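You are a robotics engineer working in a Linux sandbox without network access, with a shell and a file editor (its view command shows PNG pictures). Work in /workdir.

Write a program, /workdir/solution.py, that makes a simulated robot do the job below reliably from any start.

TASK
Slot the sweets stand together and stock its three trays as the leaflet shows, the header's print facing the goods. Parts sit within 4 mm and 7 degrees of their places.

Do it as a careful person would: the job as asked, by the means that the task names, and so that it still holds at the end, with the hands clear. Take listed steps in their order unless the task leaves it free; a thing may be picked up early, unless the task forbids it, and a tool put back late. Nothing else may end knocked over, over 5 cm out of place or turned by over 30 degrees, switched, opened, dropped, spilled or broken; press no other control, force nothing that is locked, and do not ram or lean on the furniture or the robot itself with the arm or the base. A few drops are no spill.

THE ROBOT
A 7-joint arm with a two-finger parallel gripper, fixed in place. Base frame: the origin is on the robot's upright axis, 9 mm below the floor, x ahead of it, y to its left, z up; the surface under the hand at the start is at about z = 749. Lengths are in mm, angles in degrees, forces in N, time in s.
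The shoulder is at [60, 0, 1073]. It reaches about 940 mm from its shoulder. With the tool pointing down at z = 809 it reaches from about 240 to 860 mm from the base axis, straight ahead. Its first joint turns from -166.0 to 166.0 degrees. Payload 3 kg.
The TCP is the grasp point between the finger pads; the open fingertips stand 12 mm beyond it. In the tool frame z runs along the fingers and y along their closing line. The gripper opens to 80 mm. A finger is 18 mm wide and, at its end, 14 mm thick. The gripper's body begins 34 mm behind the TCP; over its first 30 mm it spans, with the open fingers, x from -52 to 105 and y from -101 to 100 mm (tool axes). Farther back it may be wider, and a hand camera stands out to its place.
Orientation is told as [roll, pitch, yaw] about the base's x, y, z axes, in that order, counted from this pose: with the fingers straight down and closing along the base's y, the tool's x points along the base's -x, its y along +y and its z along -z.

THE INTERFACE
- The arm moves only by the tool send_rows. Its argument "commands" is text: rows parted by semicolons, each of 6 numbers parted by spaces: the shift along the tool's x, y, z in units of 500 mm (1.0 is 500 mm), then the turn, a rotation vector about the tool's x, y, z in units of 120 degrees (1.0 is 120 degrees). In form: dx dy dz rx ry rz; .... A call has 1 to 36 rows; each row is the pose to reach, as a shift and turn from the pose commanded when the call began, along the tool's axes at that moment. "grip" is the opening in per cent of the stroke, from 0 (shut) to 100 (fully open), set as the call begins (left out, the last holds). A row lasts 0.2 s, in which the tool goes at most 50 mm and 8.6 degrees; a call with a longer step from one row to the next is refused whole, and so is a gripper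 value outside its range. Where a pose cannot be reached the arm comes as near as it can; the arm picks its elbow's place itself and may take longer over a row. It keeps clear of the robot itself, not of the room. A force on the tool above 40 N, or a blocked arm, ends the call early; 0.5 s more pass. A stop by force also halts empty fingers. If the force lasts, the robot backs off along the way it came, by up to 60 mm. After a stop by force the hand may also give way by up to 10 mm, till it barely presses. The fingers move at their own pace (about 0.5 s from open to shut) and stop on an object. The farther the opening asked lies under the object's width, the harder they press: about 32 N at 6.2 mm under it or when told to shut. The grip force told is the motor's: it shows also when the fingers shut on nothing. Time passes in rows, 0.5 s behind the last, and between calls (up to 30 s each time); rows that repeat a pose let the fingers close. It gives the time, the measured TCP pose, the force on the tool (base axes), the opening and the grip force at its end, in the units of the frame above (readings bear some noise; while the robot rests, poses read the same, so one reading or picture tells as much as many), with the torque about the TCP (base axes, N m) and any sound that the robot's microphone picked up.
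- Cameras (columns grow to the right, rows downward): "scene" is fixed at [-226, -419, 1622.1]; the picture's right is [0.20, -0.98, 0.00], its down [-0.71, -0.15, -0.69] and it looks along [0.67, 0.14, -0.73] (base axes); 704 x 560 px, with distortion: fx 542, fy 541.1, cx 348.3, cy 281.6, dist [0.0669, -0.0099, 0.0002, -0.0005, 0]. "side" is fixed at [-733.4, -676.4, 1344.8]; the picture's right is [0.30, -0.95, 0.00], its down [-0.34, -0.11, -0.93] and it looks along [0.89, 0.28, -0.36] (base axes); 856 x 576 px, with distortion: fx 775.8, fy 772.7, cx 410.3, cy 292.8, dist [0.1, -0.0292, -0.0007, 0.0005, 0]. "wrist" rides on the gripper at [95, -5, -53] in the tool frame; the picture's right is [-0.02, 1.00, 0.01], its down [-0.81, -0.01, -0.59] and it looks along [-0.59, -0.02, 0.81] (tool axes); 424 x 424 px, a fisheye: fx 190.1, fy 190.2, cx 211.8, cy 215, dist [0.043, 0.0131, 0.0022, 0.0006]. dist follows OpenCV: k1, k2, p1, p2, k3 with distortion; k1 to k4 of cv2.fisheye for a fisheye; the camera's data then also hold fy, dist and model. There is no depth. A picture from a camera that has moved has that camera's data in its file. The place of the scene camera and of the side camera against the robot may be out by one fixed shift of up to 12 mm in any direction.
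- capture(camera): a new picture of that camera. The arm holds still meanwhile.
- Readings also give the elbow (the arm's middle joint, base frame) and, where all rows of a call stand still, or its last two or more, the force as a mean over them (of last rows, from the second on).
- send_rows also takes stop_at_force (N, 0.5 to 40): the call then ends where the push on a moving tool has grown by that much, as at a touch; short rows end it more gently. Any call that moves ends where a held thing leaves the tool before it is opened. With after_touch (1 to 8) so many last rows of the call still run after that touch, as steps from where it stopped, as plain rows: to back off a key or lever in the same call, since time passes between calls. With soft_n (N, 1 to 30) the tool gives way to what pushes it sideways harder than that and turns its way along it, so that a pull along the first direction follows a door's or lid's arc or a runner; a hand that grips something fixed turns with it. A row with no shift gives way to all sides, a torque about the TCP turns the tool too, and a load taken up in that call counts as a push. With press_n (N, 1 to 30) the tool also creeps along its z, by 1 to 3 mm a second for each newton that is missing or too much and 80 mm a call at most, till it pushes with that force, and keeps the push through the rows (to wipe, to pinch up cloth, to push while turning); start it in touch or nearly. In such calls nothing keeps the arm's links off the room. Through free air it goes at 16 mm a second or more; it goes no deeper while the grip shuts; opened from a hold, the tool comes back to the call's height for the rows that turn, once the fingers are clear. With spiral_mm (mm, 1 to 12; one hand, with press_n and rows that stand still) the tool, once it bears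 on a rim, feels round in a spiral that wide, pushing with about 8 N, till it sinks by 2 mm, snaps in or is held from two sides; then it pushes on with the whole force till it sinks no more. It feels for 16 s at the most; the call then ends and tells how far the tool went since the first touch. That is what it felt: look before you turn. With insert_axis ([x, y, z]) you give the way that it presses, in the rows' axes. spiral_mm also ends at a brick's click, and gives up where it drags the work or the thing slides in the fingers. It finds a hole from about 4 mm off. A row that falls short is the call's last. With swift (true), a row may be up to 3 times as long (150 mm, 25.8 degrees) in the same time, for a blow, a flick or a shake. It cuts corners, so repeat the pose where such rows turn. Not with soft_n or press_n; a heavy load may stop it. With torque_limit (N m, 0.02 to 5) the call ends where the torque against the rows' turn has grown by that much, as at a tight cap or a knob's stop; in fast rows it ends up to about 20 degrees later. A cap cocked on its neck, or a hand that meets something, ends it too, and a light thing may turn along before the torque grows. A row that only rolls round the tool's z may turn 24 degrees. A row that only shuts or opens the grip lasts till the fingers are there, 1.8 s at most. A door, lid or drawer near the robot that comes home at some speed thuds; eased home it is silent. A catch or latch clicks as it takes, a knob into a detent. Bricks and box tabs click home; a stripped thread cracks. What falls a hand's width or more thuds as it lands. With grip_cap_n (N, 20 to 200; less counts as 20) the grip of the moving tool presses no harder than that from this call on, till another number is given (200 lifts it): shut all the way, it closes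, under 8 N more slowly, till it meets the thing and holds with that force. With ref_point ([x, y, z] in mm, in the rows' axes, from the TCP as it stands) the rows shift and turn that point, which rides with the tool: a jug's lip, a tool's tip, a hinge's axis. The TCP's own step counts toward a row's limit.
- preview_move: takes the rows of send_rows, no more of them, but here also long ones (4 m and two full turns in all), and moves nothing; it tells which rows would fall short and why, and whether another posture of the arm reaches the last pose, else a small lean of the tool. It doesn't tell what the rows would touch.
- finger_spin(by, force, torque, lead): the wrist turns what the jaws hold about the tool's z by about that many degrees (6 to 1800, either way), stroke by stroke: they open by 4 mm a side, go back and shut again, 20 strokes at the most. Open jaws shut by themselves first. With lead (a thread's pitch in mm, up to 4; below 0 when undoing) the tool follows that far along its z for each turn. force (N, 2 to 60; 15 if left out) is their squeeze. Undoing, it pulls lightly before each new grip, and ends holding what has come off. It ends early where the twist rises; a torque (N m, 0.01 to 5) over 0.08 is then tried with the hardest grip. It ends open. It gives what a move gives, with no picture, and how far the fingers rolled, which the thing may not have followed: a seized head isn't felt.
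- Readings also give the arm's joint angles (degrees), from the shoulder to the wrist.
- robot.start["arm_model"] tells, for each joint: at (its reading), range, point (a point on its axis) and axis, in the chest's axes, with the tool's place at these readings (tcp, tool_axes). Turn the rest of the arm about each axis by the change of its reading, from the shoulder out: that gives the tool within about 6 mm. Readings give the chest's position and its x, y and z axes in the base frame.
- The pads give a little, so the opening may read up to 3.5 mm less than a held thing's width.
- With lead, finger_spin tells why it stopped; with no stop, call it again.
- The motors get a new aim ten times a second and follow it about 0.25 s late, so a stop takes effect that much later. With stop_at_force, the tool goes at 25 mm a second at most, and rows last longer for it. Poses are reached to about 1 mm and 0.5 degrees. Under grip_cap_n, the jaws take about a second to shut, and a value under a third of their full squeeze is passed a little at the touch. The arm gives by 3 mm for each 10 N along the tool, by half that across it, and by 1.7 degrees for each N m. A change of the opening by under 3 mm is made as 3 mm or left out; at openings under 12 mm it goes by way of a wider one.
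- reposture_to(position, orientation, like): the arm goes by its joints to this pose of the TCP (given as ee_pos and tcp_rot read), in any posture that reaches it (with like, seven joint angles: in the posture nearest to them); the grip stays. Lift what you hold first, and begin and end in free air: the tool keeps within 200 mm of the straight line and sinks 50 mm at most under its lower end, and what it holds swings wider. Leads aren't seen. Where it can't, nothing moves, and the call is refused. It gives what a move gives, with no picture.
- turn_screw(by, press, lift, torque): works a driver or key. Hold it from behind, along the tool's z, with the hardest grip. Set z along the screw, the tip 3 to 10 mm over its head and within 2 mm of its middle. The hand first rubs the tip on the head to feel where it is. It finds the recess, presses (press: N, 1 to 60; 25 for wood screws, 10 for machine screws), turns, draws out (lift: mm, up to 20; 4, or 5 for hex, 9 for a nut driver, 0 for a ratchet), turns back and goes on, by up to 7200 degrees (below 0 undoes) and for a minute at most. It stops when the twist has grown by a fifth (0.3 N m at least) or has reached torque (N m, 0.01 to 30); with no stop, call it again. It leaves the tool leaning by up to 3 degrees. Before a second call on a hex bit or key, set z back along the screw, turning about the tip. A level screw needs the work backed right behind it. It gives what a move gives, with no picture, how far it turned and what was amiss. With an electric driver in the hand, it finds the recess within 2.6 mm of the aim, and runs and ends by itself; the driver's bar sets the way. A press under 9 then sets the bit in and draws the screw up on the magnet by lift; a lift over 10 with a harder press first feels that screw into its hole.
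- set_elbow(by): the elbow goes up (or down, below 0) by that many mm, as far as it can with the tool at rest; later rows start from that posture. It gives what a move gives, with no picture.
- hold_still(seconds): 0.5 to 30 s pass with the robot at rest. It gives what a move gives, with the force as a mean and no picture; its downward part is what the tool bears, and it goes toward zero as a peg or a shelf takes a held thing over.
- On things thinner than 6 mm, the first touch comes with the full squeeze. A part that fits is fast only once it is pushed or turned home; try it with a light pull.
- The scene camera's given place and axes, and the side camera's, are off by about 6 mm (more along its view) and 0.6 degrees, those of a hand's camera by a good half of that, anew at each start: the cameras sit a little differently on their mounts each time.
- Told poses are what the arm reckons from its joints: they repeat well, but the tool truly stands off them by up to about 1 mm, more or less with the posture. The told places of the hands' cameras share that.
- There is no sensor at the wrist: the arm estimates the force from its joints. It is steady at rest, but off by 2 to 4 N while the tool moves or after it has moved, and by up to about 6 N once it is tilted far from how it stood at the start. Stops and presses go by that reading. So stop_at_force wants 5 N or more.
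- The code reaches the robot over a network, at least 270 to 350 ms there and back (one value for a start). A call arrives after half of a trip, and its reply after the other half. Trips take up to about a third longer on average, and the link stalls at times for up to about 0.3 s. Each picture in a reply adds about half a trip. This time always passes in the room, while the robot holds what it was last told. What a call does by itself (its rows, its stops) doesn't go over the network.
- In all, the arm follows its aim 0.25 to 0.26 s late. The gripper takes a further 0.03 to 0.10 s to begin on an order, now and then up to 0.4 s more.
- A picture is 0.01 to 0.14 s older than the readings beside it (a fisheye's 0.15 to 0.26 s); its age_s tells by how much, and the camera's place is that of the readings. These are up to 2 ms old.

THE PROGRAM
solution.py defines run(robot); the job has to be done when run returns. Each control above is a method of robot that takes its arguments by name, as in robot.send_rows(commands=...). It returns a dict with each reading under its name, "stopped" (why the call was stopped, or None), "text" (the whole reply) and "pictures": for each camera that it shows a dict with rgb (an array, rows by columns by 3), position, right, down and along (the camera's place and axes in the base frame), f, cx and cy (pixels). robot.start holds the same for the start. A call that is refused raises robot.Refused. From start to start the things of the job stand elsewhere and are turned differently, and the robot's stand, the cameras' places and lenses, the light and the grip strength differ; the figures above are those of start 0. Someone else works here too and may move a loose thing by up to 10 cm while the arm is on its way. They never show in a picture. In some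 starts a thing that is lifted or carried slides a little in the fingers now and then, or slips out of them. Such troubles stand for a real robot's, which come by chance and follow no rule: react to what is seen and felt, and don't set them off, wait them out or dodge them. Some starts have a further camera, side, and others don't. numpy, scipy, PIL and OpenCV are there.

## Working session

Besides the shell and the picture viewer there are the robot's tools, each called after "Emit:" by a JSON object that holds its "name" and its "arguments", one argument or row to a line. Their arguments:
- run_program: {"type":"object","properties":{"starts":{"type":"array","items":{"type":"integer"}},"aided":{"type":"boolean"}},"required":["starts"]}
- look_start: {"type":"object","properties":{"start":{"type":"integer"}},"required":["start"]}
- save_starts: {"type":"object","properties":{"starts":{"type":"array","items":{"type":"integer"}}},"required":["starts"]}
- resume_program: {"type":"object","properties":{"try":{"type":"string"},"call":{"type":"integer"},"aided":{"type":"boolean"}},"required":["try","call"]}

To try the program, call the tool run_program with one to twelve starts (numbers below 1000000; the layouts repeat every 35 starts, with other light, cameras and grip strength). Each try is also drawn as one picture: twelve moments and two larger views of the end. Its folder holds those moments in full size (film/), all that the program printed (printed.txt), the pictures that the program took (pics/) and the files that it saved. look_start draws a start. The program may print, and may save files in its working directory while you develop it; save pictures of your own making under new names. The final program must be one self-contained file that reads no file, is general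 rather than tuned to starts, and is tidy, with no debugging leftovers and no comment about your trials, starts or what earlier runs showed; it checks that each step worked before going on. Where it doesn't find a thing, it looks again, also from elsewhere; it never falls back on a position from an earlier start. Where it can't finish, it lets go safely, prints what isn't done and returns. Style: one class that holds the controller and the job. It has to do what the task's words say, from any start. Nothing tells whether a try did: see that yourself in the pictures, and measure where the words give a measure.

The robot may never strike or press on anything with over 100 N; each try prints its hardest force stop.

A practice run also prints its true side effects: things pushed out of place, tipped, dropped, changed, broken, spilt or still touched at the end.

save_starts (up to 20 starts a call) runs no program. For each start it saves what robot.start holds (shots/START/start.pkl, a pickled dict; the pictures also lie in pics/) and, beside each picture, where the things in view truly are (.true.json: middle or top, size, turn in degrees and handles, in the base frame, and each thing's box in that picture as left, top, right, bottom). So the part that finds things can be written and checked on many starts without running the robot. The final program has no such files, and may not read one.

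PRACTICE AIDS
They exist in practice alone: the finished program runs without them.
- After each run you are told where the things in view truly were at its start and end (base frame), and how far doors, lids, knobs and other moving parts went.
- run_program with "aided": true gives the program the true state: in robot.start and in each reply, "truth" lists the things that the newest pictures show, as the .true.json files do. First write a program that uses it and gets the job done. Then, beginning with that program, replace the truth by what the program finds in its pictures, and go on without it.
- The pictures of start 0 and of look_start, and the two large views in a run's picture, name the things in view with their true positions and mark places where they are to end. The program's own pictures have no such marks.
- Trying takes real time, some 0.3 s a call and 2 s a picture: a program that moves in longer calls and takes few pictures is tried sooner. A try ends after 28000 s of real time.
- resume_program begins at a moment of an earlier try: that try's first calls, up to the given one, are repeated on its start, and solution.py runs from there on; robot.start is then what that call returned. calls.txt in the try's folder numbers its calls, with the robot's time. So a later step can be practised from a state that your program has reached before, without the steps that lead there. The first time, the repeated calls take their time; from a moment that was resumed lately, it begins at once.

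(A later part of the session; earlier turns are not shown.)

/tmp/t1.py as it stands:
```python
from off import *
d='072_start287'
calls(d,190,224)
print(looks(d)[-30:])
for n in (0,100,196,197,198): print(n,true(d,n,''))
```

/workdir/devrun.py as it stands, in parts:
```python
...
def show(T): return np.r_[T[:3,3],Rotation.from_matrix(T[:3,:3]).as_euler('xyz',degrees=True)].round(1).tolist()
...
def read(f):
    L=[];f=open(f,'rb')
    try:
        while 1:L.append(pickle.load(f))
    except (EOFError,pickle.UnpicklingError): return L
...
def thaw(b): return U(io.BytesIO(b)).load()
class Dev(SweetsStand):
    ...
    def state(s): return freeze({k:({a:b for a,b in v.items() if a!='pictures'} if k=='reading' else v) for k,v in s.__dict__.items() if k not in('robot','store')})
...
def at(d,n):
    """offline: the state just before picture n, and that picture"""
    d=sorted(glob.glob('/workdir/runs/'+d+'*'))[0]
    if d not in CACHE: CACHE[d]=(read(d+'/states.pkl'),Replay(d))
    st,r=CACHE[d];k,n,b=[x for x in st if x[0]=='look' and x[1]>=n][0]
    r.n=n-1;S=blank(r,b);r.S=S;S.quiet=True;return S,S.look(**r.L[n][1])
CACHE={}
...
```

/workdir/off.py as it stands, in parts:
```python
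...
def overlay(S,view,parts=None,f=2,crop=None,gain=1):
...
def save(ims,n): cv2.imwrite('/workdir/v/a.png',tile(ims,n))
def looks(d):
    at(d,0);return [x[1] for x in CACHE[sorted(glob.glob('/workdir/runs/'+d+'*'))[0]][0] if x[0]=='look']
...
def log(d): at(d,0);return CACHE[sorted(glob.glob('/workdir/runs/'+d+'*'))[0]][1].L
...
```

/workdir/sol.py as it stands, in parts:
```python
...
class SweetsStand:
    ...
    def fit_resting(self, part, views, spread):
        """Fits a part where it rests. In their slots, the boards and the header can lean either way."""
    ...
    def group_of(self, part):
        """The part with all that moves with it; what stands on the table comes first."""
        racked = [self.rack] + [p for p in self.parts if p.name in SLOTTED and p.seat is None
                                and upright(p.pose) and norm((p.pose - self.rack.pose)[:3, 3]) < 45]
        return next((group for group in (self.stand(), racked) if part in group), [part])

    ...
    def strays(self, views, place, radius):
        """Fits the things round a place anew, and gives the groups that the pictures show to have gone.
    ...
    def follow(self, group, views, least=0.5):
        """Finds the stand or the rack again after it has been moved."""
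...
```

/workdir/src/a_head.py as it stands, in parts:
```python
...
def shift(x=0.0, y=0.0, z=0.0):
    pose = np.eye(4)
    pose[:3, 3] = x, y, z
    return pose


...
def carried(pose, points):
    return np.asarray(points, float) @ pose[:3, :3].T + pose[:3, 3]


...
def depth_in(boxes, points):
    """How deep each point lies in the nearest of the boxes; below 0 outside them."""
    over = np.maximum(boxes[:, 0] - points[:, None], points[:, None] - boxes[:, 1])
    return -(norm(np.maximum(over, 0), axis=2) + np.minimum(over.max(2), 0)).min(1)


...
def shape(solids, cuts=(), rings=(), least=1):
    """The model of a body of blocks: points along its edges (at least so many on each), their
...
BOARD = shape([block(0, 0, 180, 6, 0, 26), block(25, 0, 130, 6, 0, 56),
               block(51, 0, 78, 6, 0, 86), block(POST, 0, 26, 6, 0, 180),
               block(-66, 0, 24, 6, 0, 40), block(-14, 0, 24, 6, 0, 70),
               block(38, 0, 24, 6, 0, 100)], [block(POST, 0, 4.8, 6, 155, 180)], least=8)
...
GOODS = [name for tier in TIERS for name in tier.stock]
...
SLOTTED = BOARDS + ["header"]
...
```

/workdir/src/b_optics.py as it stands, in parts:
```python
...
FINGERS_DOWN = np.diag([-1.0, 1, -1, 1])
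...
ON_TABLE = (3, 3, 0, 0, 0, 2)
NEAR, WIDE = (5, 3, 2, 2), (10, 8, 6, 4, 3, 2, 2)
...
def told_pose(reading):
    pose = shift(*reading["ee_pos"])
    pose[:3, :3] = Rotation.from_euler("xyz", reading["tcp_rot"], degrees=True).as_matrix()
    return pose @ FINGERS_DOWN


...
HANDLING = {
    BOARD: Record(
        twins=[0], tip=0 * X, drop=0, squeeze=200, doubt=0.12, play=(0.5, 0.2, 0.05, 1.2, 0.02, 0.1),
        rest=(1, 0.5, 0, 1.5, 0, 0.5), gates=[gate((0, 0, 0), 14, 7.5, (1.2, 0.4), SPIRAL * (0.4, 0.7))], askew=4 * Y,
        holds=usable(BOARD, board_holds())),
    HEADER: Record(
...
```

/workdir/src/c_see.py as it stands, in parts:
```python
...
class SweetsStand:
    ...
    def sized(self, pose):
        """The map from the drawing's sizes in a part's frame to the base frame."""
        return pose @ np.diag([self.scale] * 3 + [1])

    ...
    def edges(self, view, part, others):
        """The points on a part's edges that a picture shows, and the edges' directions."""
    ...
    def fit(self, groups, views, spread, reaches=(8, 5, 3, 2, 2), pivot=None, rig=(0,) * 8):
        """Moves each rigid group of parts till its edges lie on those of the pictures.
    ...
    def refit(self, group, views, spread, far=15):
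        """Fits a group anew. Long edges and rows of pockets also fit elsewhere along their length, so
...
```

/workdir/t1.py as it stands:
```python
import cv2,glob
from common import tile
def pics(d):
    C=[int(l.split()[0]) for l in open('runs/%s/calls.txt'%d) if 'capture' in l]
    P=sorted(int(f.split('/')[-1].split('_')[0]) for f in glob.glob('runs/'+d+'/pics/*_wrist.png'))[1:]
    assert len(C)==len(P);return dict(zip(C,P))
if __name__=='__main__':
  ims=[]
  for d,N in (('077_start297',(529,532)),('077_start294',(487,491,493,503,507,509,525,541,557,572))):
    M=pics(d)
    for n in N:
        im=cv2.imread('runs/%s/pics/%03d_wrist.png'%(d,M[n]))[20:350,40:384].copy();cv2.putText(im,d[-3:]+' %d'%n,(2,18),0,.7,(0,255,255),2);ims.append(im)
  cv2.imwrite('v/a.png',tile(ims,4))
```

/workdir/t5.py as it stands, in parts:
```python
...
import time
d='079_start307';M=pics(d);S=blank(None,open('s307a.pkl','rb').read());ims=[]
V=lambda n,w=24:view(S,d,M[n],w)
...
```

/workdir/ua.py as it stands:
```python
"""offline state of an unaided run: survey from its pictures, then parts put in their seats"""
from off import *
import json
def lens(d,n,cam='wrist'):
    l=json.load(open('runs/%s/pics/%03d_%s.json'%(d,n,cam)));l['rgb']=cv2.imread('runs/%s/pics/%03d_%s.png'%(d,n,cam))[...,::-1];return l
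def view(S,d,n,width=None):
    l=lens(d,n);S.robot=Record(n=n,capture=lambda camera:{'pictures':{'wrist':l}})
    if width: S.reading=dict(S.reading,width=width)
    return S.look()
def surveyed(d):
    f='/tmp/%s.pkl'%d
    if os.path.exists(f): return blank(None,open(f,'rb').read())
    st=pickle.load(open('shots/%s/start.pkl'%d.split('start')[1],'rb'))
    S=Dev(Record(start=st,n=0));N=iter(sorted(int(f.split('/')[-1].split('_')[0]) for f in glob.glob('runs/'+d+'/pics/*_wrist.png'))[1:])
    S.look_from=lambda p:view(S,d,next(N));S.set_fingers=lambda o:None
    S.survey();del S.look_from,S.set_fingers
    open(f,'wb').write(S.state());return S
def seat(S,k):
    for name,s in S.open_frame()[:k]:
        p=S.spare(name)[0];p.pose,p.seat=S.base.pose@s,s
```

View /workdir/v/a.png

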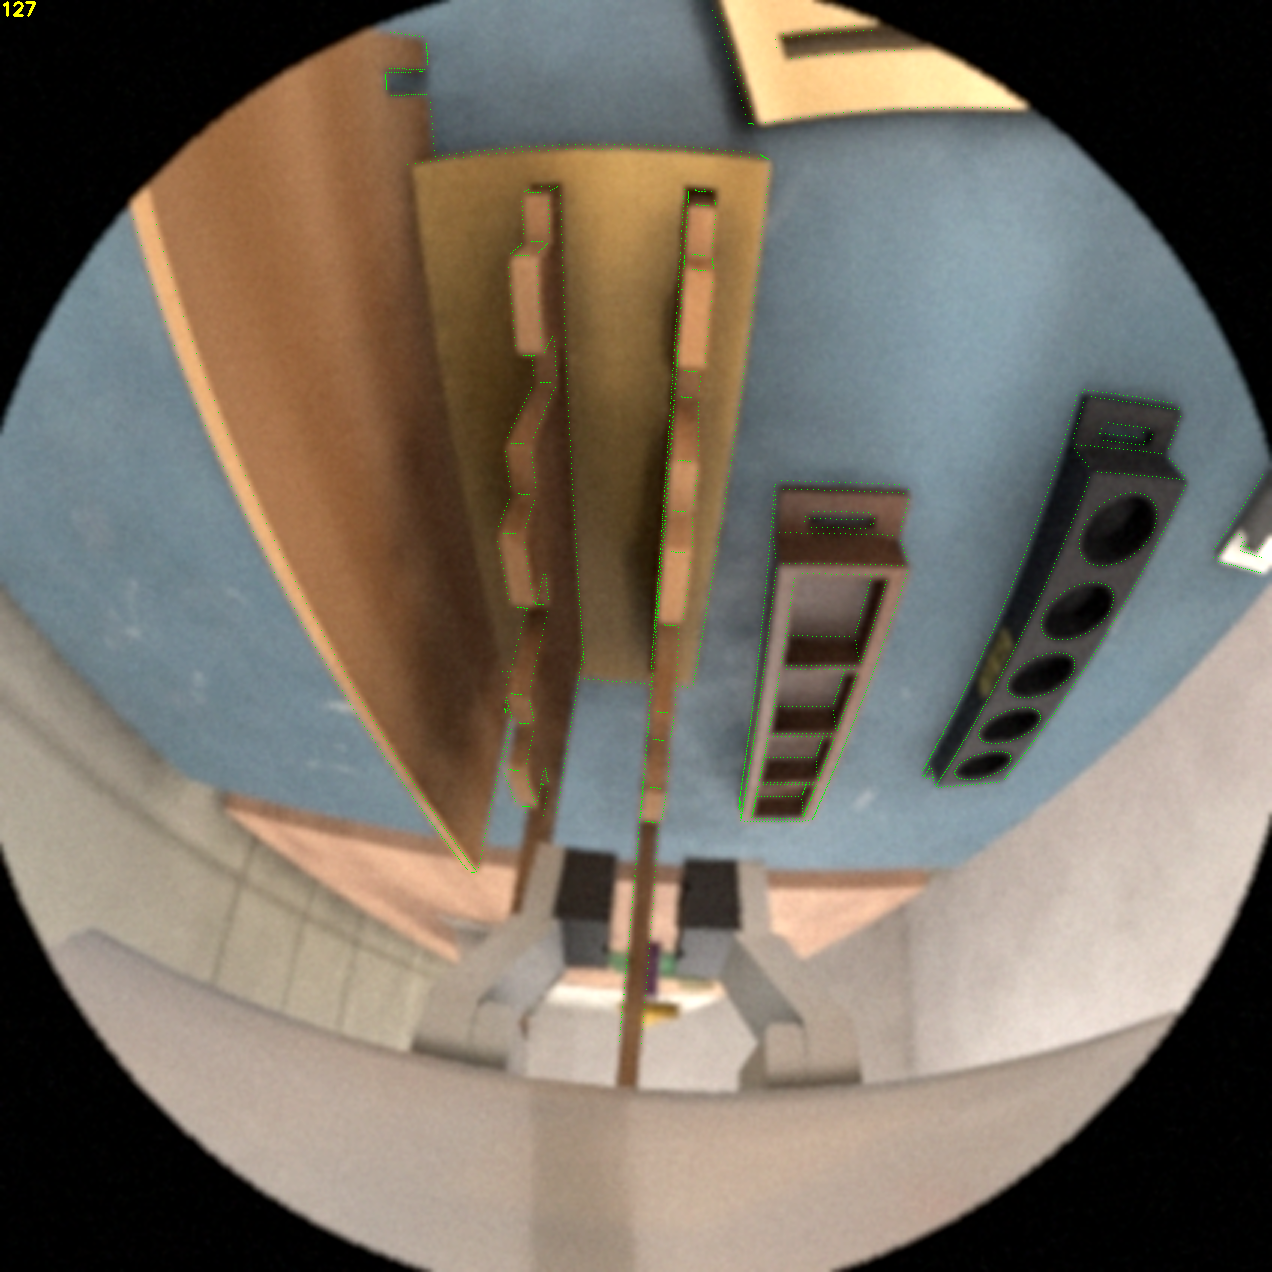

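```bash
cd /workdir && sed -n 140,355p src/e_find.py
```

```text
            self.admit([(score * quality ** 2, part) for score, quality, part in tries if quality > least])
        return not self.missing(LOOSE)

    def find_fallen(self, views, place):
        """Finds things that are not known, however they lie, in pictures from all round a place."""
        cloud, tries = self.unknown_edges(views, place), []
        for name in self.missing(SLOTTED + LOOSE) if len(cloud) else ():
            points = cloud
            if name in LOOSE:
                alike = [sample(cv2.dilate(likeness(tint(view.rgb), COLOURS[name]), None, iterations=2),
                                self.pixels(view, cloud[None]))[0] for view in views]
                points = cloud[np.mean(alike, 0) > 0.3]
            poses = list(self.lay_on(SHAPES[name], points)) if len(points) > 20 else []
            for pose in poses + (self.lay_on_colour(name, views, place) if SHAPES[name].round else []):
                part = new_part(name, pose)
                quality, = self.fit([[part]], views, (8,) * 6, (4, 3, 2, 2), shift(*self.centre(part)))
                lowest = carried(self.sized(part.pose), part.shape.points)[:, 2].min()
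                if (quality > 0.8 and lowest > self.table - 4 and not (name in GOODS and part.pose[2, 2] < -0.9)
                        and len(self.showing([part], views, len(part.shape.points) / 2)) > 2):
                    tries.append((quality, self.faced(part, views)))
        print("   fallen", [(part.name, round(quality, 2)) for quality, part in tries])
        self.admit(tries)

    def admit(self, tries):
        """Takes the best of the rated parts as found, as far as they are missing and their place is free."""
        for _, part in sorted(tries, key=lambda one: -one[0]):
            if (self.missing(SLOTTED + LOOSE)[part.name]
                    and not any(self.in_place_of(part, other) for other in self.parts)):
                self.parts.append(part)
                if part.name in GOODS and not upright(part.pose):
                    self.find_top(part)

    def in_place_of(self, part, other):
        """Whether a part would be where another one is. Goods may have given way a little."""
        depth = 8 if other.name in GOODS else 4
        return (norm(self.centre(part) - self.centre(other)) < 15
                or self.clash(part, other, depth) or self.clash(other, part, depth))

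    def fit_resting(self, part, views, spread):
        """Fits a part where it rests. In their slots, the boards and the header can lean either way."""
        home, fits = part.pose, []
        for lean in (0, 2, -2) if part.name in SLOTTED else (0,):
            part.pose = home @ turn(lean * (X if part.shape is BOARD else Y))
            fits.append((self.fit([[part]], views, spread, NEAR)[0] - 0.03 * bool(lean), part.pose))
        quality, part.pose = max(fits, key=lambda one: one[0])
        return quality

    def fit_askew(self, part, views):
        """Fits a part as if it had not gone all the way into its place. Gives the best quality and pose."""
        how, home, fits = HANDLING[part.shape], part.pose, []
        rim = how.gates[-1].rim
        for lift, angles in [(rim / 2, how.askew), (rim / 2, -how.askew), (rim, 0 * X)]:
            part.pose = home @ motion([0, 0, lift, *angles])
            fits.append((self.refit([part], views, (2,) * 6), part.pose))
        part.pose = home
        return max(fits, key=lambda one: one[0])

    def find_slotted(self, views):
        """Looks in all slots for the boards and the header that are not known."""
        for name in self.missing(SLOTTED).elements():
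            poses = [self.rack.pose @ self.offset(x * RACK_PITCH, 0, RACK_FLOOR)
                     @ turn((a + 90 * (name != "header")) * Z) for x in (1, 0, -1) for a in (0, 180)]
            tries = []
            for pose in poses + [self.base.pose @ seat for other, seat in self.open_frame() if other == name]:
                part, near = new_part(name, pose), self.nearest(views, pose, 3)
                askew = self.fit_askew(part, near)[1]
                for start, spread, bonus in [(pose, HANDLING[part.shape].rest, 0.1), (askew, (2,) * 6, 0)]:
                    part = new_part(name, start)
                    self.refit([part], near, spread)
                    quality, = self.fit([[part]], near, spread)
                    if quality > 0.7 and all(norm((part.pose - other.pose)[:2, 3]) > 25
                                             for other in self.parts if other.name in SLOTTED):
                        tries.append((quality + bonus, part))
            print("   slotted", [round(one[0], 2) for one in tries])
            if tries:
                self.parts.append(self.faced(max(tries, key=lambda one: one[0])[1], views))

    def settle(self, part, views):
        """Fits a thing that the search has turned up. What has fallen over may lean on something."""
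        quality, = self.fit([[part]], views, (8, 8, 0, 0, 0, 8), (3, 2, 2))
        if not upright(part.pose):
            flat = quality, part.pose
            leaning = self.fit([[part]], views, (8,) * 6)[0] - 0.1, part.pose
            quality, part.pose = max(flat, leaning, key=lambda one: one[0])
        return quality

    def find_top(self, part):
        """Looks at lying goods from both sides to tell by their print which end is their top."""
        depth, width, height = part.shape.size
        views = [self.look_from(self.vantage(self.centre(part), 220, *how))
                 for how in [(0, 0, 20), (80, 20), (-80, -20)]]
        self.fit([[part]], views, (2,) * 6, NEAR)
        band = (np.linspace([depth / 2 + 0.3, -width / 4, 0], [depth / 2 + 0.3, width / 4, 0], 9)
                * [1, not part.shape.round, 1])
        band = np.vstack([carried(turn(a * Z), band) for a in HANDLING[part.shape].twins])
        marked, plain = [norm(self.colours(views, part, band + share * height * Z) - tint(COLOURS[part.name]), axis=1)
                         for share in (MARKS[part.name], 1 - MARKS[part.name])]
        print("   top", marked.mean().round(2), plain.mean().round(2), len(marked))
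        if len(marked) and len(plain) and marked.mean() < plain.mean():
            part.pose = part.pose @ self.offset(z=height) @ turn(180 * X)

    def clash(self, part, other, depth):
        """Whether a part would be in another one by more than a depth."""
        points = carried(inv(self.sized(other.pose)) @ self.sized(part.pose),
                         np.vstack([skin(part.shape.boxes, 12), part.shape.boxes.mean(1)]))
        return depth_in(other.shape.boxes, points).max() > depth

    def read_leaflet(self, views):
        """Reads off the leaflet's view from above which goods go into which pocket."""
        panel = carried(self.sized(self.leaflet.pose), PANEL)
        view = self.look_from(self.vantage(panel, 230, inward=-15))
        self.fit([[self.leaflet]], [view], (6, 6, 6, 1, 2, 1), WIDE)

        def printed(points):
            return sample(view.rgb, self.pixels(view, carried(self.sized(self.leaflet.pose), points)))

        paper = np.median(printed(PANEL + patch(0, 65, 60, 6, 0)[None])[0], axis=0)
        spot = patch(0, 0, 4, 8, 0)
        readings = []
        for slip in itertools.product(range(-9, 10), range(-9, 10), [0]):
            stock, worst = [], 0
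            for tier in TIERS:
                spots = PANEL + slip + PANEL_SCALE * np.array([[[tier.x, y, 0]] for y in tier.pockets]) + spot
                seen = tint(printed(spots) * 255 / paper)
                unlike = norm(seen[:, None] - tint([[COLOURS[name]] for name in tier.stock]), axis=3).mean(2)
                pockets, goods = linear_sum_assignment(unlike)
                stock.append([tier.stock[k] for k in goods])
                worst += unlike[pockets, goods].mean() / len(TIERS)
            readings.append((worst, stock))
        worst, self.stock = min(readings)
        return worst < 0.3

    def stand(self):
        return [part for part in self.parts if part.seat is not None]

    def group_of(self, part):
        """The part with all that moves with it; what stands on the table comes first."""
        racked = [self.rack] + [p for p in self.parts if p.name in SLOTTED and p.seat is None
                                and upright(p.pose) and norm((p.pose - self.rack.pose)[:3, 3]) < 45]
        return next((group for group in (self.stand(), racked) if part in group), [part])

    def showing(self, group, views, least):
        """The pictures that should show more than so many edge points of a group."""
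        return [view for view in views if sum(len(self.edges(view, part, self.parts)[0]) for part in group) > least]

    def strays(self, views, place, radius):
        """Fits the things round a place anew, and gives the groups that the pictures show to have gone.
        A small error of height counts for much from close by, so a poor fit is tried again with that free.
        From afar the base and the rack half fit beside their places, so more is asked of them."""
        gone = []
        for part in self.parts:
            group = self.group_of(part)
            if part in (self.leaflet, self.held, *group[1:]) or norm(part.pose[:2, 3] - place[:2]) > radius:
                continue
            poses = [p.pose for p in group]
            near = self.nearest(self.showing(group, views, sum(len(p.shape.points) for p in group) / 4), part.pose)
            least = 0.7 if part in (self.base, self.rack) and len(views) > 1 else 0.5
            if near and self.refit(group, near, ON_TABLE, 100) < least:
                set_poses(group, poses)
                if self.fit([group], near, (1, 1, 3, 0, 0, 1), NEAR)[0] < 0.7:
                    gone.append(group)
                set_poses(group, poses)
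        return gone

    def follow(self, group, views, least=0.5):
        """Finds the stand or the rack again after it has been moved."""
        back = inv(self.sized(group[0].pose))
        points = np.vstack([carried(back @ self.sized(p.pose), p.shape.points) for p in group])
        ways = np.vstack([p.shape.ways @ (inv(group[0].pose) @ p.pose)[:3, :3].T for p in group])
        level = (abs(ways[:, 2]) < 0.1) & (points[:, 2] > 10)
        points[:, 2] = (points[:, 2] / 3).round() * 3
        wanted = Record(points=points[level], ways=ways[level], patches=[],
                        yaws=heading(group[0].pose[:3, 0]) + np.arange(-60, 61, 2.5))
        seats = [inv(group[0].pose) @ part.pose for part in group]
        tries = []
        for _, pose in [(0, group[0].pose), *self.search(views, group[0].pose[:3, 3], 300, [wanted], count=6)[0]]:
            copy = [new_part(part.name, pose @ seat) for part, seat in zip(group, seats)]
            known, self.parts = self.parts, [part for part in self.parts if part not in group]
            quality, = self.fit([copy], views, ON_TABLE)
            tries.append((quality * bool(self.showing(copy, views, len(points) / 6)), copy))
            self.parts = known
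        quality, copy = max(tries, key=lambda one: one[0])
        if quality > least:
            set_poses(group, [part.pose for part in copy])
        return quality > least

    def take_stock(self, place):
        """Looks round a place, then farther afield, till every thing is known again."""
        place, self.ceiling = np.array([*place[:2], self.table]), STAND_HEIGHT
        views = [self.look_from(self.vantage(place, 320, twist)) for twist in (90, 0, -70)]
        for sweep, spot in [(None, place), ((500, 0), self.base.pose[:3, 3]), ((620, 60), self.rack.pose[:3, 3])]:
            views += self.sweep(*sweep) if sweep else []
            gone = self.strays(views, place, np.inf if sweep else 250)
            self.parts = [part for part in self.parts if [part] not in gone or part in (self.base, self.rack)]
            lost = [group[0] for group in gone
                    if group[0] in self.parts and not self.follow(group, self.nearest(views, group[0].pose))]
            if self.base in lost:
                continue
            self.ceiling = GOODS_HEIGHT
            for part in self.group_of(self.rack):
                self.refit([part], self.nearest(views, part.pose),
                           ON_TABLE if part is self.rack else HANDLING[part.shape].rest)
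            self.find_slotted(views)
            self.find_loose(views, *(self.middle, 700) if sweep else (place, 300))
            if self.missing(LOOSE + SLOTTED) and not self.held:
                self.set_fingers(STROKE)
                ring = [self.look_from(self.vantage(spot, 400, twist)) for twist in range(-95, 181, 55)]
                self.find_fallen(ring, spot)
                views += ring
            if not lost and not self.missing(LOOSE + SLOTTED):
                return
        if self.base in lost:
            raise Setback("cannot find the stand")
```

```bash
cd /workdir && cat > t6.py <<'E'
from ua import *
from t1 import pics
d='079_start307';M=pics(d);S=surveyed(d);ims=[]
V=lambda n,w=24:view(S,d,M[n],w)
S.parts=[p for p in S.parts if not(p.name in GOODS and norm((p.pose-S.base.pose)[:2,3])<260 and carried(inv(S.base.pose),p.pose[:3,3])[0]>0)]
G=S.group_of(S.rack);vs=[V(n) for n in (52,55,58)];print(S.follow(G,vs))
for p in G: print(p.name,S.refit([p],vs,ON_TABLE if p is S.rack else HANDLING[p.shape].rest),show(p.pose),[len(S.edges(v,p,S.parts)[0]) for v in vs],len(p.shape.points))
open('s307b.pkl','wb').write(S.state())
vs=[V(n,1) for n in (81,84,87)];print([show(v.tool)[:3] for v in vs])
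for p in G: print(p.name,S.refit([p],vs,ON_TABLE if p is S.rack else HANDLING[p.shape].rest),show(p.pose),[len(S.edges(v,p,S.parts)[0]) for v in vs])
ims=[overlay(S,v,f=2,gain=1.3) for v in vs]
B=G[3];v=V(103);print(S.strays([v],B.pose[:3,3],160),S.fit_resting(B,[v],HANDLING[BOARD].rest),show(B.pose),'scale',S.scale)
print(show(inv(B.pose)@v.tool@FINGERS_DOWN))
ims.append(overlay(S,v,f=2,gain=1.3))
save(ims,2)
E
python3 t6.py
```

```text
True
rack 0.8718343359737479 [242.4, 771.5, 747.1, 0.0, 0.0, 52.9] [280, 453, 445] 1408
header 0.9673169110743245 [262.4, 798.1, 751.8, 0.0, -0.2, -127.2] [533, 391, 553] 1140
side board 0.8553772550301478 [243.2, 771.7, 751.8, 0.1, -0.0, 142.9] [681, 678, 550] 1068
side board 0.8253391675582598 [221.7, 746.5, 751.8, 0.2, -0.0, 142.9] [679, 671, 582] 1068
[[703.2, 272.7, 1020.4], [695.3, 276.7, 1019.7], [696.4, 282.2, 1020.7]]
rack 0.4707936841677668 [242.3, 771.7, 747.1, 0.0, 0.0, 52.9] [34, 0, 0]
header 0.0 [262.4, 798.1, 751.8, 0.0, -0.2, -127.2] [0, 0, 0]
side board 0.0 [243.2, 771.7, 751.8, 0.1, -0.0, 142.9] [0, 0, 0]
side board 0.05818017618810227 [233.7, 737.5, 751.8, 0.2, -0.0, 142.9] [16, 0, 0]
[] 0.7309251725276747 [233.1, 737.4, 751.8, 0.3, 0.0, 142.9] scale 0.9274399625139664
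[18.3, -0.6, 129.1, -0.6, -20.0, 0.2]
```

View /workdir/v/a.png

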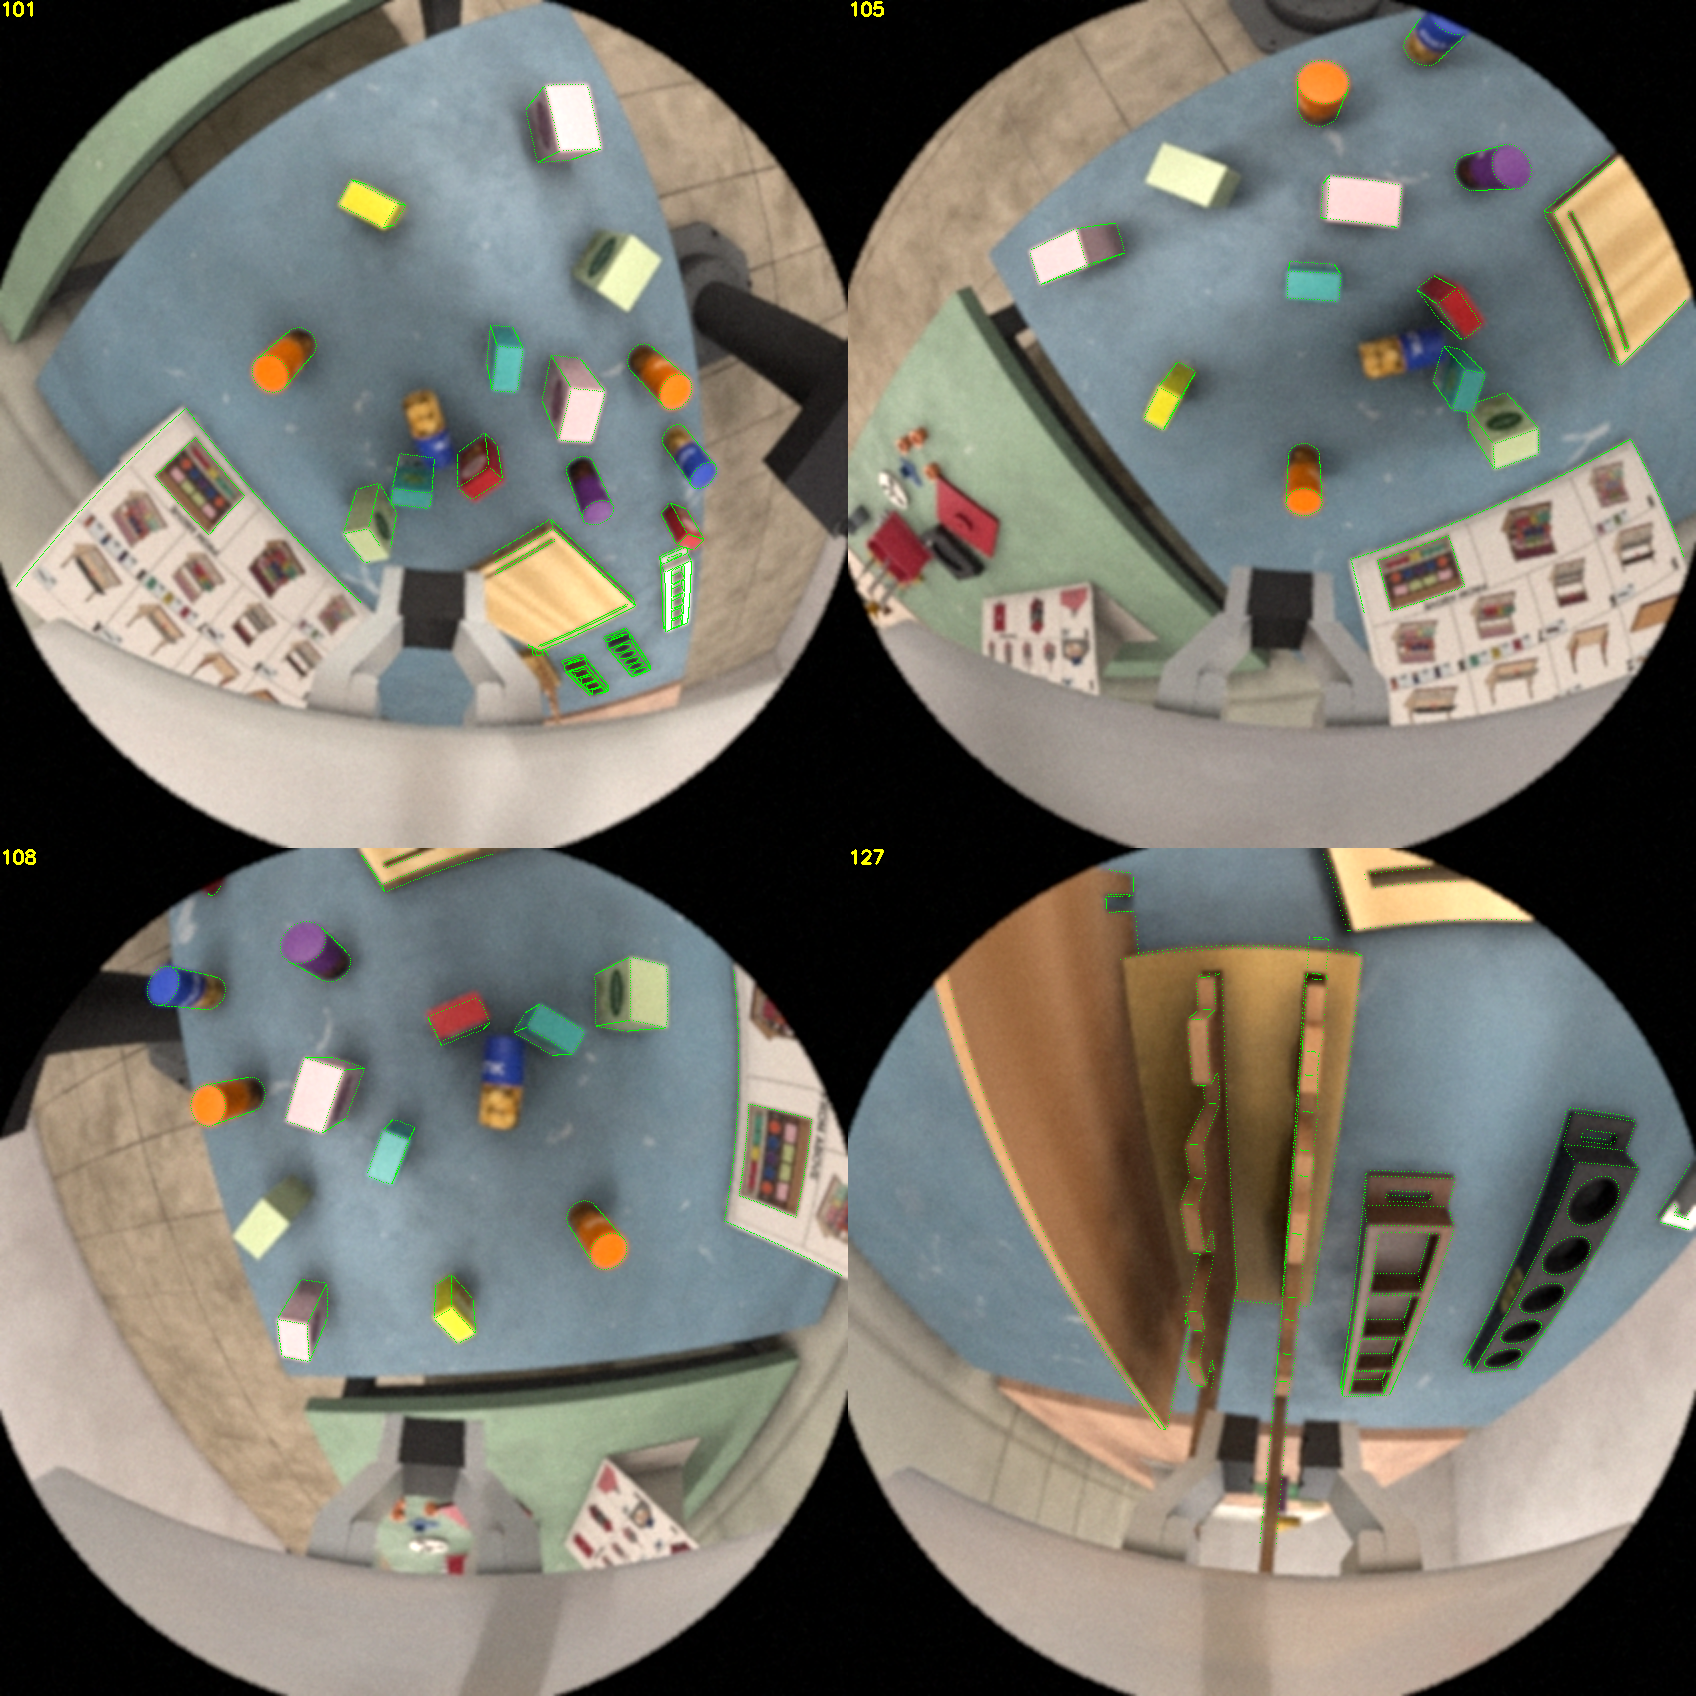

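```bash
cd /workdir && ls -d runs/*/states.pkl | tr '\n' ' ' | sed 's#runs/##g;s#/states.pkl##g'; echo; cat devrun.py; cat stub_full.py; cat rep.sh; df -h /workdir | tail -1
```

```text
006_start0 006_start1 006_start2 006_start32 007_start2 008_start2 009_start1 009_start3 009_start4 009_start5 012_start1 012_start3 012_start4 012_start5 013_start4 014_start4 015_start1 015_start4 015_start5 016_start4 016_start5 016_start7 016_start8 017_start4 018_start10 018_start11 018_start12 018_start4 018_start8 018_start9 019_start10 019_start11 019_start13 019_start14 019_start15 019_start8 020_start13 021_start14 022_start16 022_start17 022_start18 022_start19 022_start20 022_start21 022_start22 022_start23 022_start24 022_start25 024_start16 025_start18 026_start26 026_start27 026_start28 026_start29 026_start30 026_start31 026_start32 026_start33 026_start34 027_start33 029_start175 029_start178 029_start179 029_start183 029_start184 030_start185 030_start186 030_start187 030_start188 030_start189 030_start190 030_start210 030_start213 030_start218 030_start219 031_start213 032_start213 033_start218 034_start16 034_start17 034_start20 034_start28 035_start17 035_start20 035_start23 036_start18 036_start19 036_start25 036_start26 037_start20 037_start23 037_start3 037_start8 038_start3 039_start23 040_start20 041_start11 041_start14 041_start2 041_start21 041_start27 041_start5 042_start11 043_start11 044_start11 045_start31 046_start14 047_start11 048_start31 049_start185 050_start33 051_start27 052_start2 053_start5 055_start2 056_start2 057_start220 057_start221 057_start222 057_start223 057_start224 057_start225 057_start226 057_start227 057_start228 057_start229 061_start238 062_start240 062_start241 062_start242 062_start243 062_start244 062_start245 062_start246 062_start247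 062_start248 062_start249 062_start250 062_start251 063_start252 063_start253 063_start254 063_start255 063_start256 063_start257 063_start258 063_start259 063_start260 063_start261 063_start262 063_start263 064_start256 065_start247 067_start254 067_start256 067_start257 067_start261 067_start264 067_start265 067_start266 067_start267 067_start268 067_start269 067_start270 067_start271 068_start272 068_start273 068_start274 068_start275 068_start276 068_start277 068_start278 068_start279 068_start280 068_start281 068_start282 068_start283 071_start291 072_start284 072_start285 072_start287 072_start288 072_start289 072_start291 072_start292 072_start293 073_start289 074_start289 075_start287 076_start287 
"""dev harness: logs the calls, traces the fits, keeps checkpoints"""
import sys,pickle,time,traceback,copy,glob,os
sys.path.insert(0,'/workdir')
import numpy as np,cv2,sol
np.set_printoptions(suppress=True)
from sol import *
import warnings;warnings.filterwarnings('ignore',message='Gimbal')
def show(T): return np.r_[T[:3,3],Rotation.from_matrix(T[:3,:3]).as_euler('xyz',degrees=True)].round(1).tolist()
def strip(r):
    r=dict(r)
    if r.get('pictures'): r['pictures']={k:{**v,'rgb':cv2.imencode('.png',np.asarray(v['rgb']))[1]} for k,v in r['pictures'].items()}
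    return r
def dress(r):
    r=dict(r)
    if r.get('pictures'): r['pictures']={k:{**v,'rgb':cv2.imdecode(v['rgb'],1)} for k,v in r['pictures'].items()}
    return r
class Log:
    def __init__(s,r): s.r=r;s.start=r.start;s.Refused=r.Refused;s.f=open('log.pkl','wb');s.n=0;pickle.dump(('start',{},strip(r.start)),s.f)
    def __getattr__(s,m):
        def call(**k):
            o=getattr(s.r,m)(**k);s.n+=1;pickle.dump((m,k,strip(o)),s.f);s.f.flush()
            if m not in('capture','set_elbow') and (o['stopped'] and k.get('stop_at_force')!=10 or 'out of reach' in o['text'] or 'sound' in o['text'] or 'spiral_mm' in k):
                print('  !%d'%s.n,o['ft_force'],[l.replace('the force on the tool changed by as much as was asked','F').split('; the commanded')[0] for l in o['text'].split('\n') if l.split(':')[0] not in KNOWN])
            return o
        return call
KNOWN={'t','ee_pos','tcp_rot','ft_force','ft_torque','width','finger_force','joint angles','elbow','chest position','chest axes',"joints allow a turn about the tool's z of"}
def read(f):
    L=[];f=open(f,'rb')
    try:
        while 1:L.append(pickle.load(f))
    except (EOFError,pickle.UnpicklingError): return L
class End(BaseException):pass
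class Replay:
    class Refused(Exception):pass
    def __init__(s,d,n=0): s.L=read(d+'/log.pkl');s.start=dress(s.L[0][2]);s.n=n
    def __getattr__(s,m):
        def call(**k):
            s.n+=1
            if s.n>=len(s.L): raise End
            if m=='capture':
                while s.L[s.n][0]!=m: s.S.reading=s.L[s.n][2];s.n+=1
            elif s.L[s.n][0]=='capture': s.n-=1;return s.S.reading
            return dress(s.L[s.n][2])
        return call
ALL=dict(SHAPES,base=BASE,rack=RACK,leaflet=LEAFLET)
class P(pickle.Pickler):
    def persistent_id(s,o):
        for k,v in ALL.items():
            if o is v: return k
        for k,v in enumerate(TIERS):
            if o is v: return k
class U(pickle.Unpickler):
    def persistent_load(s,k): return TIERS[k] if isinstance(k,int) else ALL[k]
import io
def freeze(o): b=io.BytesIO();P(b).dump(o);return b.getvalue()
def thaw(b): return U(io.BytesIO(b)).load()
class Dev(SweetsStand):
    quiet=True;store=None
    def state(s): return freeze({k:({a:b for a,b in v.items() if a!='pictures'} if k=='reading' else v) for k,v in s.__dict__.items() if k not in('robot','store')})
    def look(s,*a,**k):
        v=super().look(*a,**k);v.n=s.robot.n
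        if s.store: pickle.dump(('look',v.n,s.state()),s.store);s.store.flush()
        return v
    def mark(s,name):
        print('== %s @%d t=%.0f cpu=%.0f'%(name,s.robot.n,s.reading['t'],time.process_time()))
        if s.store: pickle.dump(('mark',s.robot.n,s.state()),s.store);s.store.flush()
    def survey(s):
        super().survey();s.quiet=False;s.mark('surveyed')
    def add_part(s,step):
        s.mark(step[0][0]);super().add_part(step)
    def grasp(s,p):
        T=p.part.pose@p.hold
        print('   plan',p.part.name,'cost %.1f open %d/%d rise %.1f'%(p.cost,p.opening-p.width,p.release-p.width,p.rise),show(p.hold@FINGERS_DOWN),s.stance(T).round().tolist());super().grasp(p)
    def sight_held(s,v):
        g=s.grip;super().sight_held(v)
        if s.grip is not g: print('   SLID',v.n,amount(s.grip@inv(g)).round(1).tolist())
    def move_aside(s,p,*a):
        o=super().move_aside(p,*a);print('ASIDE',p.name,o);return o
    def unwind(s): print('UNWIND',s.reading['joint angles']);super().unwind()
    def strays(s,*a):
        g=super().strays(*a)
        if g: print('GONE',[(x[0].name,x[0].pose[:2,3].round().tolist()) for x in g],s.robot.n)
        return g
    def find_loose(s,*a):
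        n=len(s.parts);o=super().find_loose(*a)
        if s.area: print('FOUND',o,[(p.name,show(p.pose)) for p in s.parts[n:]])
        return o
    def fit(s,groups,views,*a,**k):
        old=[g[0].pose for g in groups];q=super().fit(groups,views,*a,**k)
        if not s.quiet and sys._getframe(1).f_code.co_name in('fit_stand','sight','pick') and (min(q)<.7 or norm((old[0]-groups[0][0].pose)[:3,3])>1.5):
            print('   fit',sys._getframe(1).f_code.co_name,[v.n for v in views][-3:],'; '.join('%s q%.2f %s'%(g[0].name,x,amount(inv(o)@g[0].pose).round(1).tolist()) for g,o,x in zip(groups,old,q)))
        return q
def blank(robot,st):
    S=Dev.__new__(Dev);S.__init__(Record(start=pickle.load(open('/workdir/shots/0/start.pkl','rb'))));S.__dict__.update(thaw(st));S.robot=robot
    return S
def at(d,n):
    """offline: the state just before picture n, and that picture"""
    d=sorted(glob.glob('/workdir/runs/'+d+'*'))[0]
    if d not in CACHE: CACHE[d]=(read(d+'/states.pkl'),Replay(d))
    st,r=CACHE[d];k,n,b=[x for x in st if x[0]=='look' and x[1]>=n][0]
    r.n=n-1;S=blank(r,b);r.S=S;S.quiet=True;return S,S.look(**r.L[n][1])
CACHE={}
def begin(robot,resume=None):
    r=Log(robot)
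    if resume:
        S=blank(r,[x for x in read('/workdir/runs/%s/states.pkl'%resume[0]) if x[0]=='mark' and x[1]==resume[1]][0][2])
        if 'ee_pos' in robot.start: S.reading=robot.start
    else: S=Dev(r)
    S.store=open('states.pkl','wb');return S
import sys; sys.path.insert(0,'/workdir')
from devrun import *
def run(robot):
    S=begin(robot)
    sys.stdout=open('out.txt','w',buffering=1)
    try:
        S.run();S.mark('END')
    except Exception: print('FAILED',traceback.format_exc()[-900:])
# brief report of a batch
for d in runs/$1_start*; do echo "## $d steps $(grep -c '^== ' $d/out.txt) misses $(grep -c 'gate.*False' $d/out.txt) $(grep -E "= END|Not done|stocked" $d/out.txt)"
grep -E "Setback|GONE|FOUND .*\[.+\]|ends|leant|ASIDE|draw|Error|Refused|sound|reach$2" $d/out.txt | cut -c1-170 | uniq -c | head -${3:-14}; done
/dev/vda        252G   14G   68G  17% /
```

```bash
cd /workdir && cat > t7.py <<'E'
from off import *
R=[]
for d in sorted(glob.glob('runs/06[2378]_*'))[int(sys.argv[1])::2]:
    d=d[5:];L=log(d)
    for n,(m,k,o) in enumerate(L):
        if m=='send_rows' and k.get('grip')==0 and k.get('grip_cap_n')==200 and o['width']<30:
            c=max(i for i in range(n) if L[i][0]=='capture');S,v=at(d,c);T=told_pose(o)
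            p=max((p for p in S.parts if p.name in SLOTTED),key=lambda p:depth_in(p.shape.boxes,carried(inv(S.sized(p.pose)),T[None,:3,3]))[0])
            S.strays([v],p.pose[:3,3],160);rest=HANDLING[p.shape].rest
            q=S.fit_resting(p,[v],rest);h=p.pose;ax=h[:3,p.shape.size[:2].argmax()];alt=[(0,0)]
            for s in range(-15,16,5):
                p.pose=shift(*s*ax)@h;a=S.fit([[p]],[v],rest,NEAR)[0];e=(p.pose-h)[:3,3]@ax
                if abs(e)>2: alt.append((round(a,2),round(e)))
            a=max(alt);R.append((p.name,round(q-a[0],2),d,c,round(q,2),a[1],round(o['width'])))
    CACHE.clear()
for name in ('side board','header'):
    r=sorted(x for x in R if x[0]==name);print(name,len(r),np.percentile([x[1] for x in r],[10,50,90]),np.percentile([x[4] for x in r],[0,10,50]))
    for x in r[:7]: print('  ',*x[1:])
E
(python3 t7.py 0 > o0.txt & python3 t7.py 1 > o1.txt; wait); cat o0.txt o1.txt
```

```text
side board 71 [0.07 0.12 0.43] [0.74 0.81 0.88]
   0.04 062_start246 174 0.87 2 6
   0.05 062_start240 45 0.87 -3 5
   0.05 063_start258 46 0.84 3 6
   0.06 062_start240 107 0.86 2 6
   0.06 068_start274 119 0.84 3 6
   0.06 068_start280 81 0.9 3 6
   0.07 063_start256 44 0.92 -3 6
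header 25 [0.004 0.04  0.08 ] [0.84 0.89 0.97]
   -0.07 062_start244 315 0.84 -15 4
   -0.0 067_start257 234 0.97 -15 4
   -0.0 067_start268 512 0.99 5 4
   0.01 062_start242 297 0.99 10 4
   0.01 062_start250 239 0.95 -5 4
   0.01 067_start266 255 0.99 -10 4
   0.01 067_start270 239 0.97 10 4
side board 60 [0.06  0.13  0.402] [0.7   0.839 0.89 ]
   -0.18 063_start259 115 0.74 -9 5
   0.05 063_start257 113 0.86 7 5
   0.05 067_start271 123 0.88 2 5
   0.06 063_start263 110 0.89 -3 5
   0.06 067_start256 102 0.92 2 6
   0.06 067_start261 115 0.86 2 5
   0.06 068_start275 45 0.81 4 5
header 24 [0.003 0.04  0.111] [0.69  0.88  0.955]
   -0.04 062_start249 246 0.69 -10 4
   -0.02 063_start263 271 0.92 -5 4
   -0.0 067_start269 260 0.92 -10 4
   0.01 062_start243 237 0.88 -5 4
   0.01 062_start245 225 0.97 10 4
   0.01 062_start247 285 0.99 -15 4
   0.01 062_start249 214 0.94 10 4
```

```bash
cd /workdir && cat > t8.py <<'E'
from off import *
for d in sorted(glob.glob('runs/06[2378]_*')+glob.glob('runs/057_*')+glob.glob('runs/072_*')):
    st=read(d+'/states.pkl');last={};out=[]
    for k,n,b in st:
        s=thaw(b)
        if not s['steps']: continue
        for p in s['parts']:
            if p.name in SLOTTED and p.seat is None and p is not s['held']:
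                e=(inv(s['rack'].pose)@p.pose)[:3,3]
                if norm(e)<60:
                    key=(p.name[0],round(e[0]/33))
                    if abs(e[1]-last.get(key,0))>3: out.append((n,*key,round(e[1])));last[key]=e[1]
    if out: print(d[5:],out)
E
python3 t8.py
```

```text
062_start245 [(64, 'h', 1, -10)]
063_start256 [(134, 'h', 1, 9), (199, 'h', 1, 24), (237, 'h', 1, 8)]
063_start259 [(74, 's', 0, 9)]
068_start280 [(65, 'h', 1, -11)]
068_start283 [(82, 's', 0, -5)]
072_start287 [(202, 'h', 1, 7), (208, 'h', 1, 0), (216, 'h', 1, 7), (222, 'h', 1, 0), (230, 'h', 1, 6), (236, 'h', 1, 0), (244, 'h', 1, 6), (250, 'h', 1, 0), (258, 'h', 1, 6), (264, 'h', 1, 0)]
```

```bash
cd /workdir && cat > t8.py <<'E'
from off import *
for d,n in [('062_start245',64),('063_start256',134),('063_start256',199),('063_start256',237),('063_start259',74),('068_start280',65),('068_start283',82),('072_start287',202)]:
    N=[k for k in looks(d) if k<n][-4:]
    o=[]
    for k in N:
        S,v=at(d,k);o.append((k,round(norm((v.tool-S.rack.pose)[:2,3])),[len(S.edges(v,p,S.parts)[0]) for p in S.group_of(S.rack)]))
    print(d,n,o)
E
python3 t8.py; grep -n -m6 -E "==|draw|Setback" runs/062_start245/out.txt runs/068_start280/out.txt runs/063_start259/out.txt runs/068_start283/out.txt | cut -c1-150
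```

```text
062_start245 64 [(45, 68, [395, 571, 331, 441]), (53, 62, [437, 561, 656, 657]), (56, 62, [383, 611, 708, 527]), (59, 63, [474, 408, 671, 670])]
063_start256 134 [(121, 388, [614, 398, 268]), (125, 394, [0, 75, 97]), (128, 388, [688, 503, 414]), (131, 384, [92, 186, 1])]
063_start256 199 [(185, 853, [572, 429, 641]), (189, 859, [552, 0, 245]), (192, 851, [0, 0, 0]), (195, 848, [0, 0, 0])]
063_start256 237 [(224, 439, [603, 534, 663]), (227, 322, [607, 489, 602]), (230, 365, [579, 453, 544]), (233, 526, [583, 524, 665])]
063_start259 74 [(57, 304, [158, 250, 64, 29]), (65, 678, [343, 0, 0, 216]), (68, 670, [0, 0, 0, 0]), (71, 666, [0, 0, 0, 0])]
068_start280 65 [(46, 66, [423, 571, 335, 377]), (54, 63, [456, 555, 654, 653]), (57, 63, [411, 608, 729, 525]), (60, 63, [462, 412, 676, 677])]
068_start283 82 [(62, 620, [0, 0, 0, 0]), (69, 356, [0, 0, 0, 0]), (76, 632, [521, 166, 426, 435]), (79, 624, [0, 0, 0, 0])]
072_start287 202 [(184, 272, [0, 0]), (191, 208, [891, 637]), (194, 390, [849, 369]), (198, 44, [765, 440])]
runs/062_start245/out.txt:3:== surveyed @41 t=119 cpu=58
runs/062_start245/out.txt:5:   draw [-19.   5.   0.   0.   0. -22.] 53
runs/062_start245/out.txt:12:== side board @73 t=209 cpu=71
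runs/062_start245/out.txt:19:== side board @102 t=273 cpu=76
runs/062_start245/out.txt:27:== white tray @130 t=332 cpu=82
runs/062_start245/out.txt:40:== black tray @166 t=404 cpu=92
runs/068_start280/out.txt:3:== surveyed @42 t=120 cpu=53
runs/068_start280/out.txt:5:   draw [-19.   5.   0.   0.   0. -22.] 54
runs/068_start280/out.txt:13:== side board @74 t=215 cpu=67
runs/068_start280/out.txt:22:== side board @107 t=291 cpu=77
runs/063_start259/out.txt:3:== surveyed @40 t=115 cpu=48
runs/063_start259/out.txt:12:Setback: the pistachio pack slipped out
runs/063_start259/out.txt:16:== side board @81 t=216 cpu=54
runs/063_start259/out.txt:23:== side board @111 t=287 cpu=60
runs/063_start259/out.txt:39:Setback: the side board does not sit right
runs/063_start259/out.txt:41:== side board @161 t=399 cpu=73
runs/068_start283/out.txt:3:== surveyed @40 t=113 cpu=50
runs/068_start283/out.txt:16:Setback: the pistachio pack slipped out
runs/068_start283/out.txt:19:== side board @82 t=213 cpu=59
runs/068_start283/out.txt:29:== side board @123 t=322 cpu=72
```

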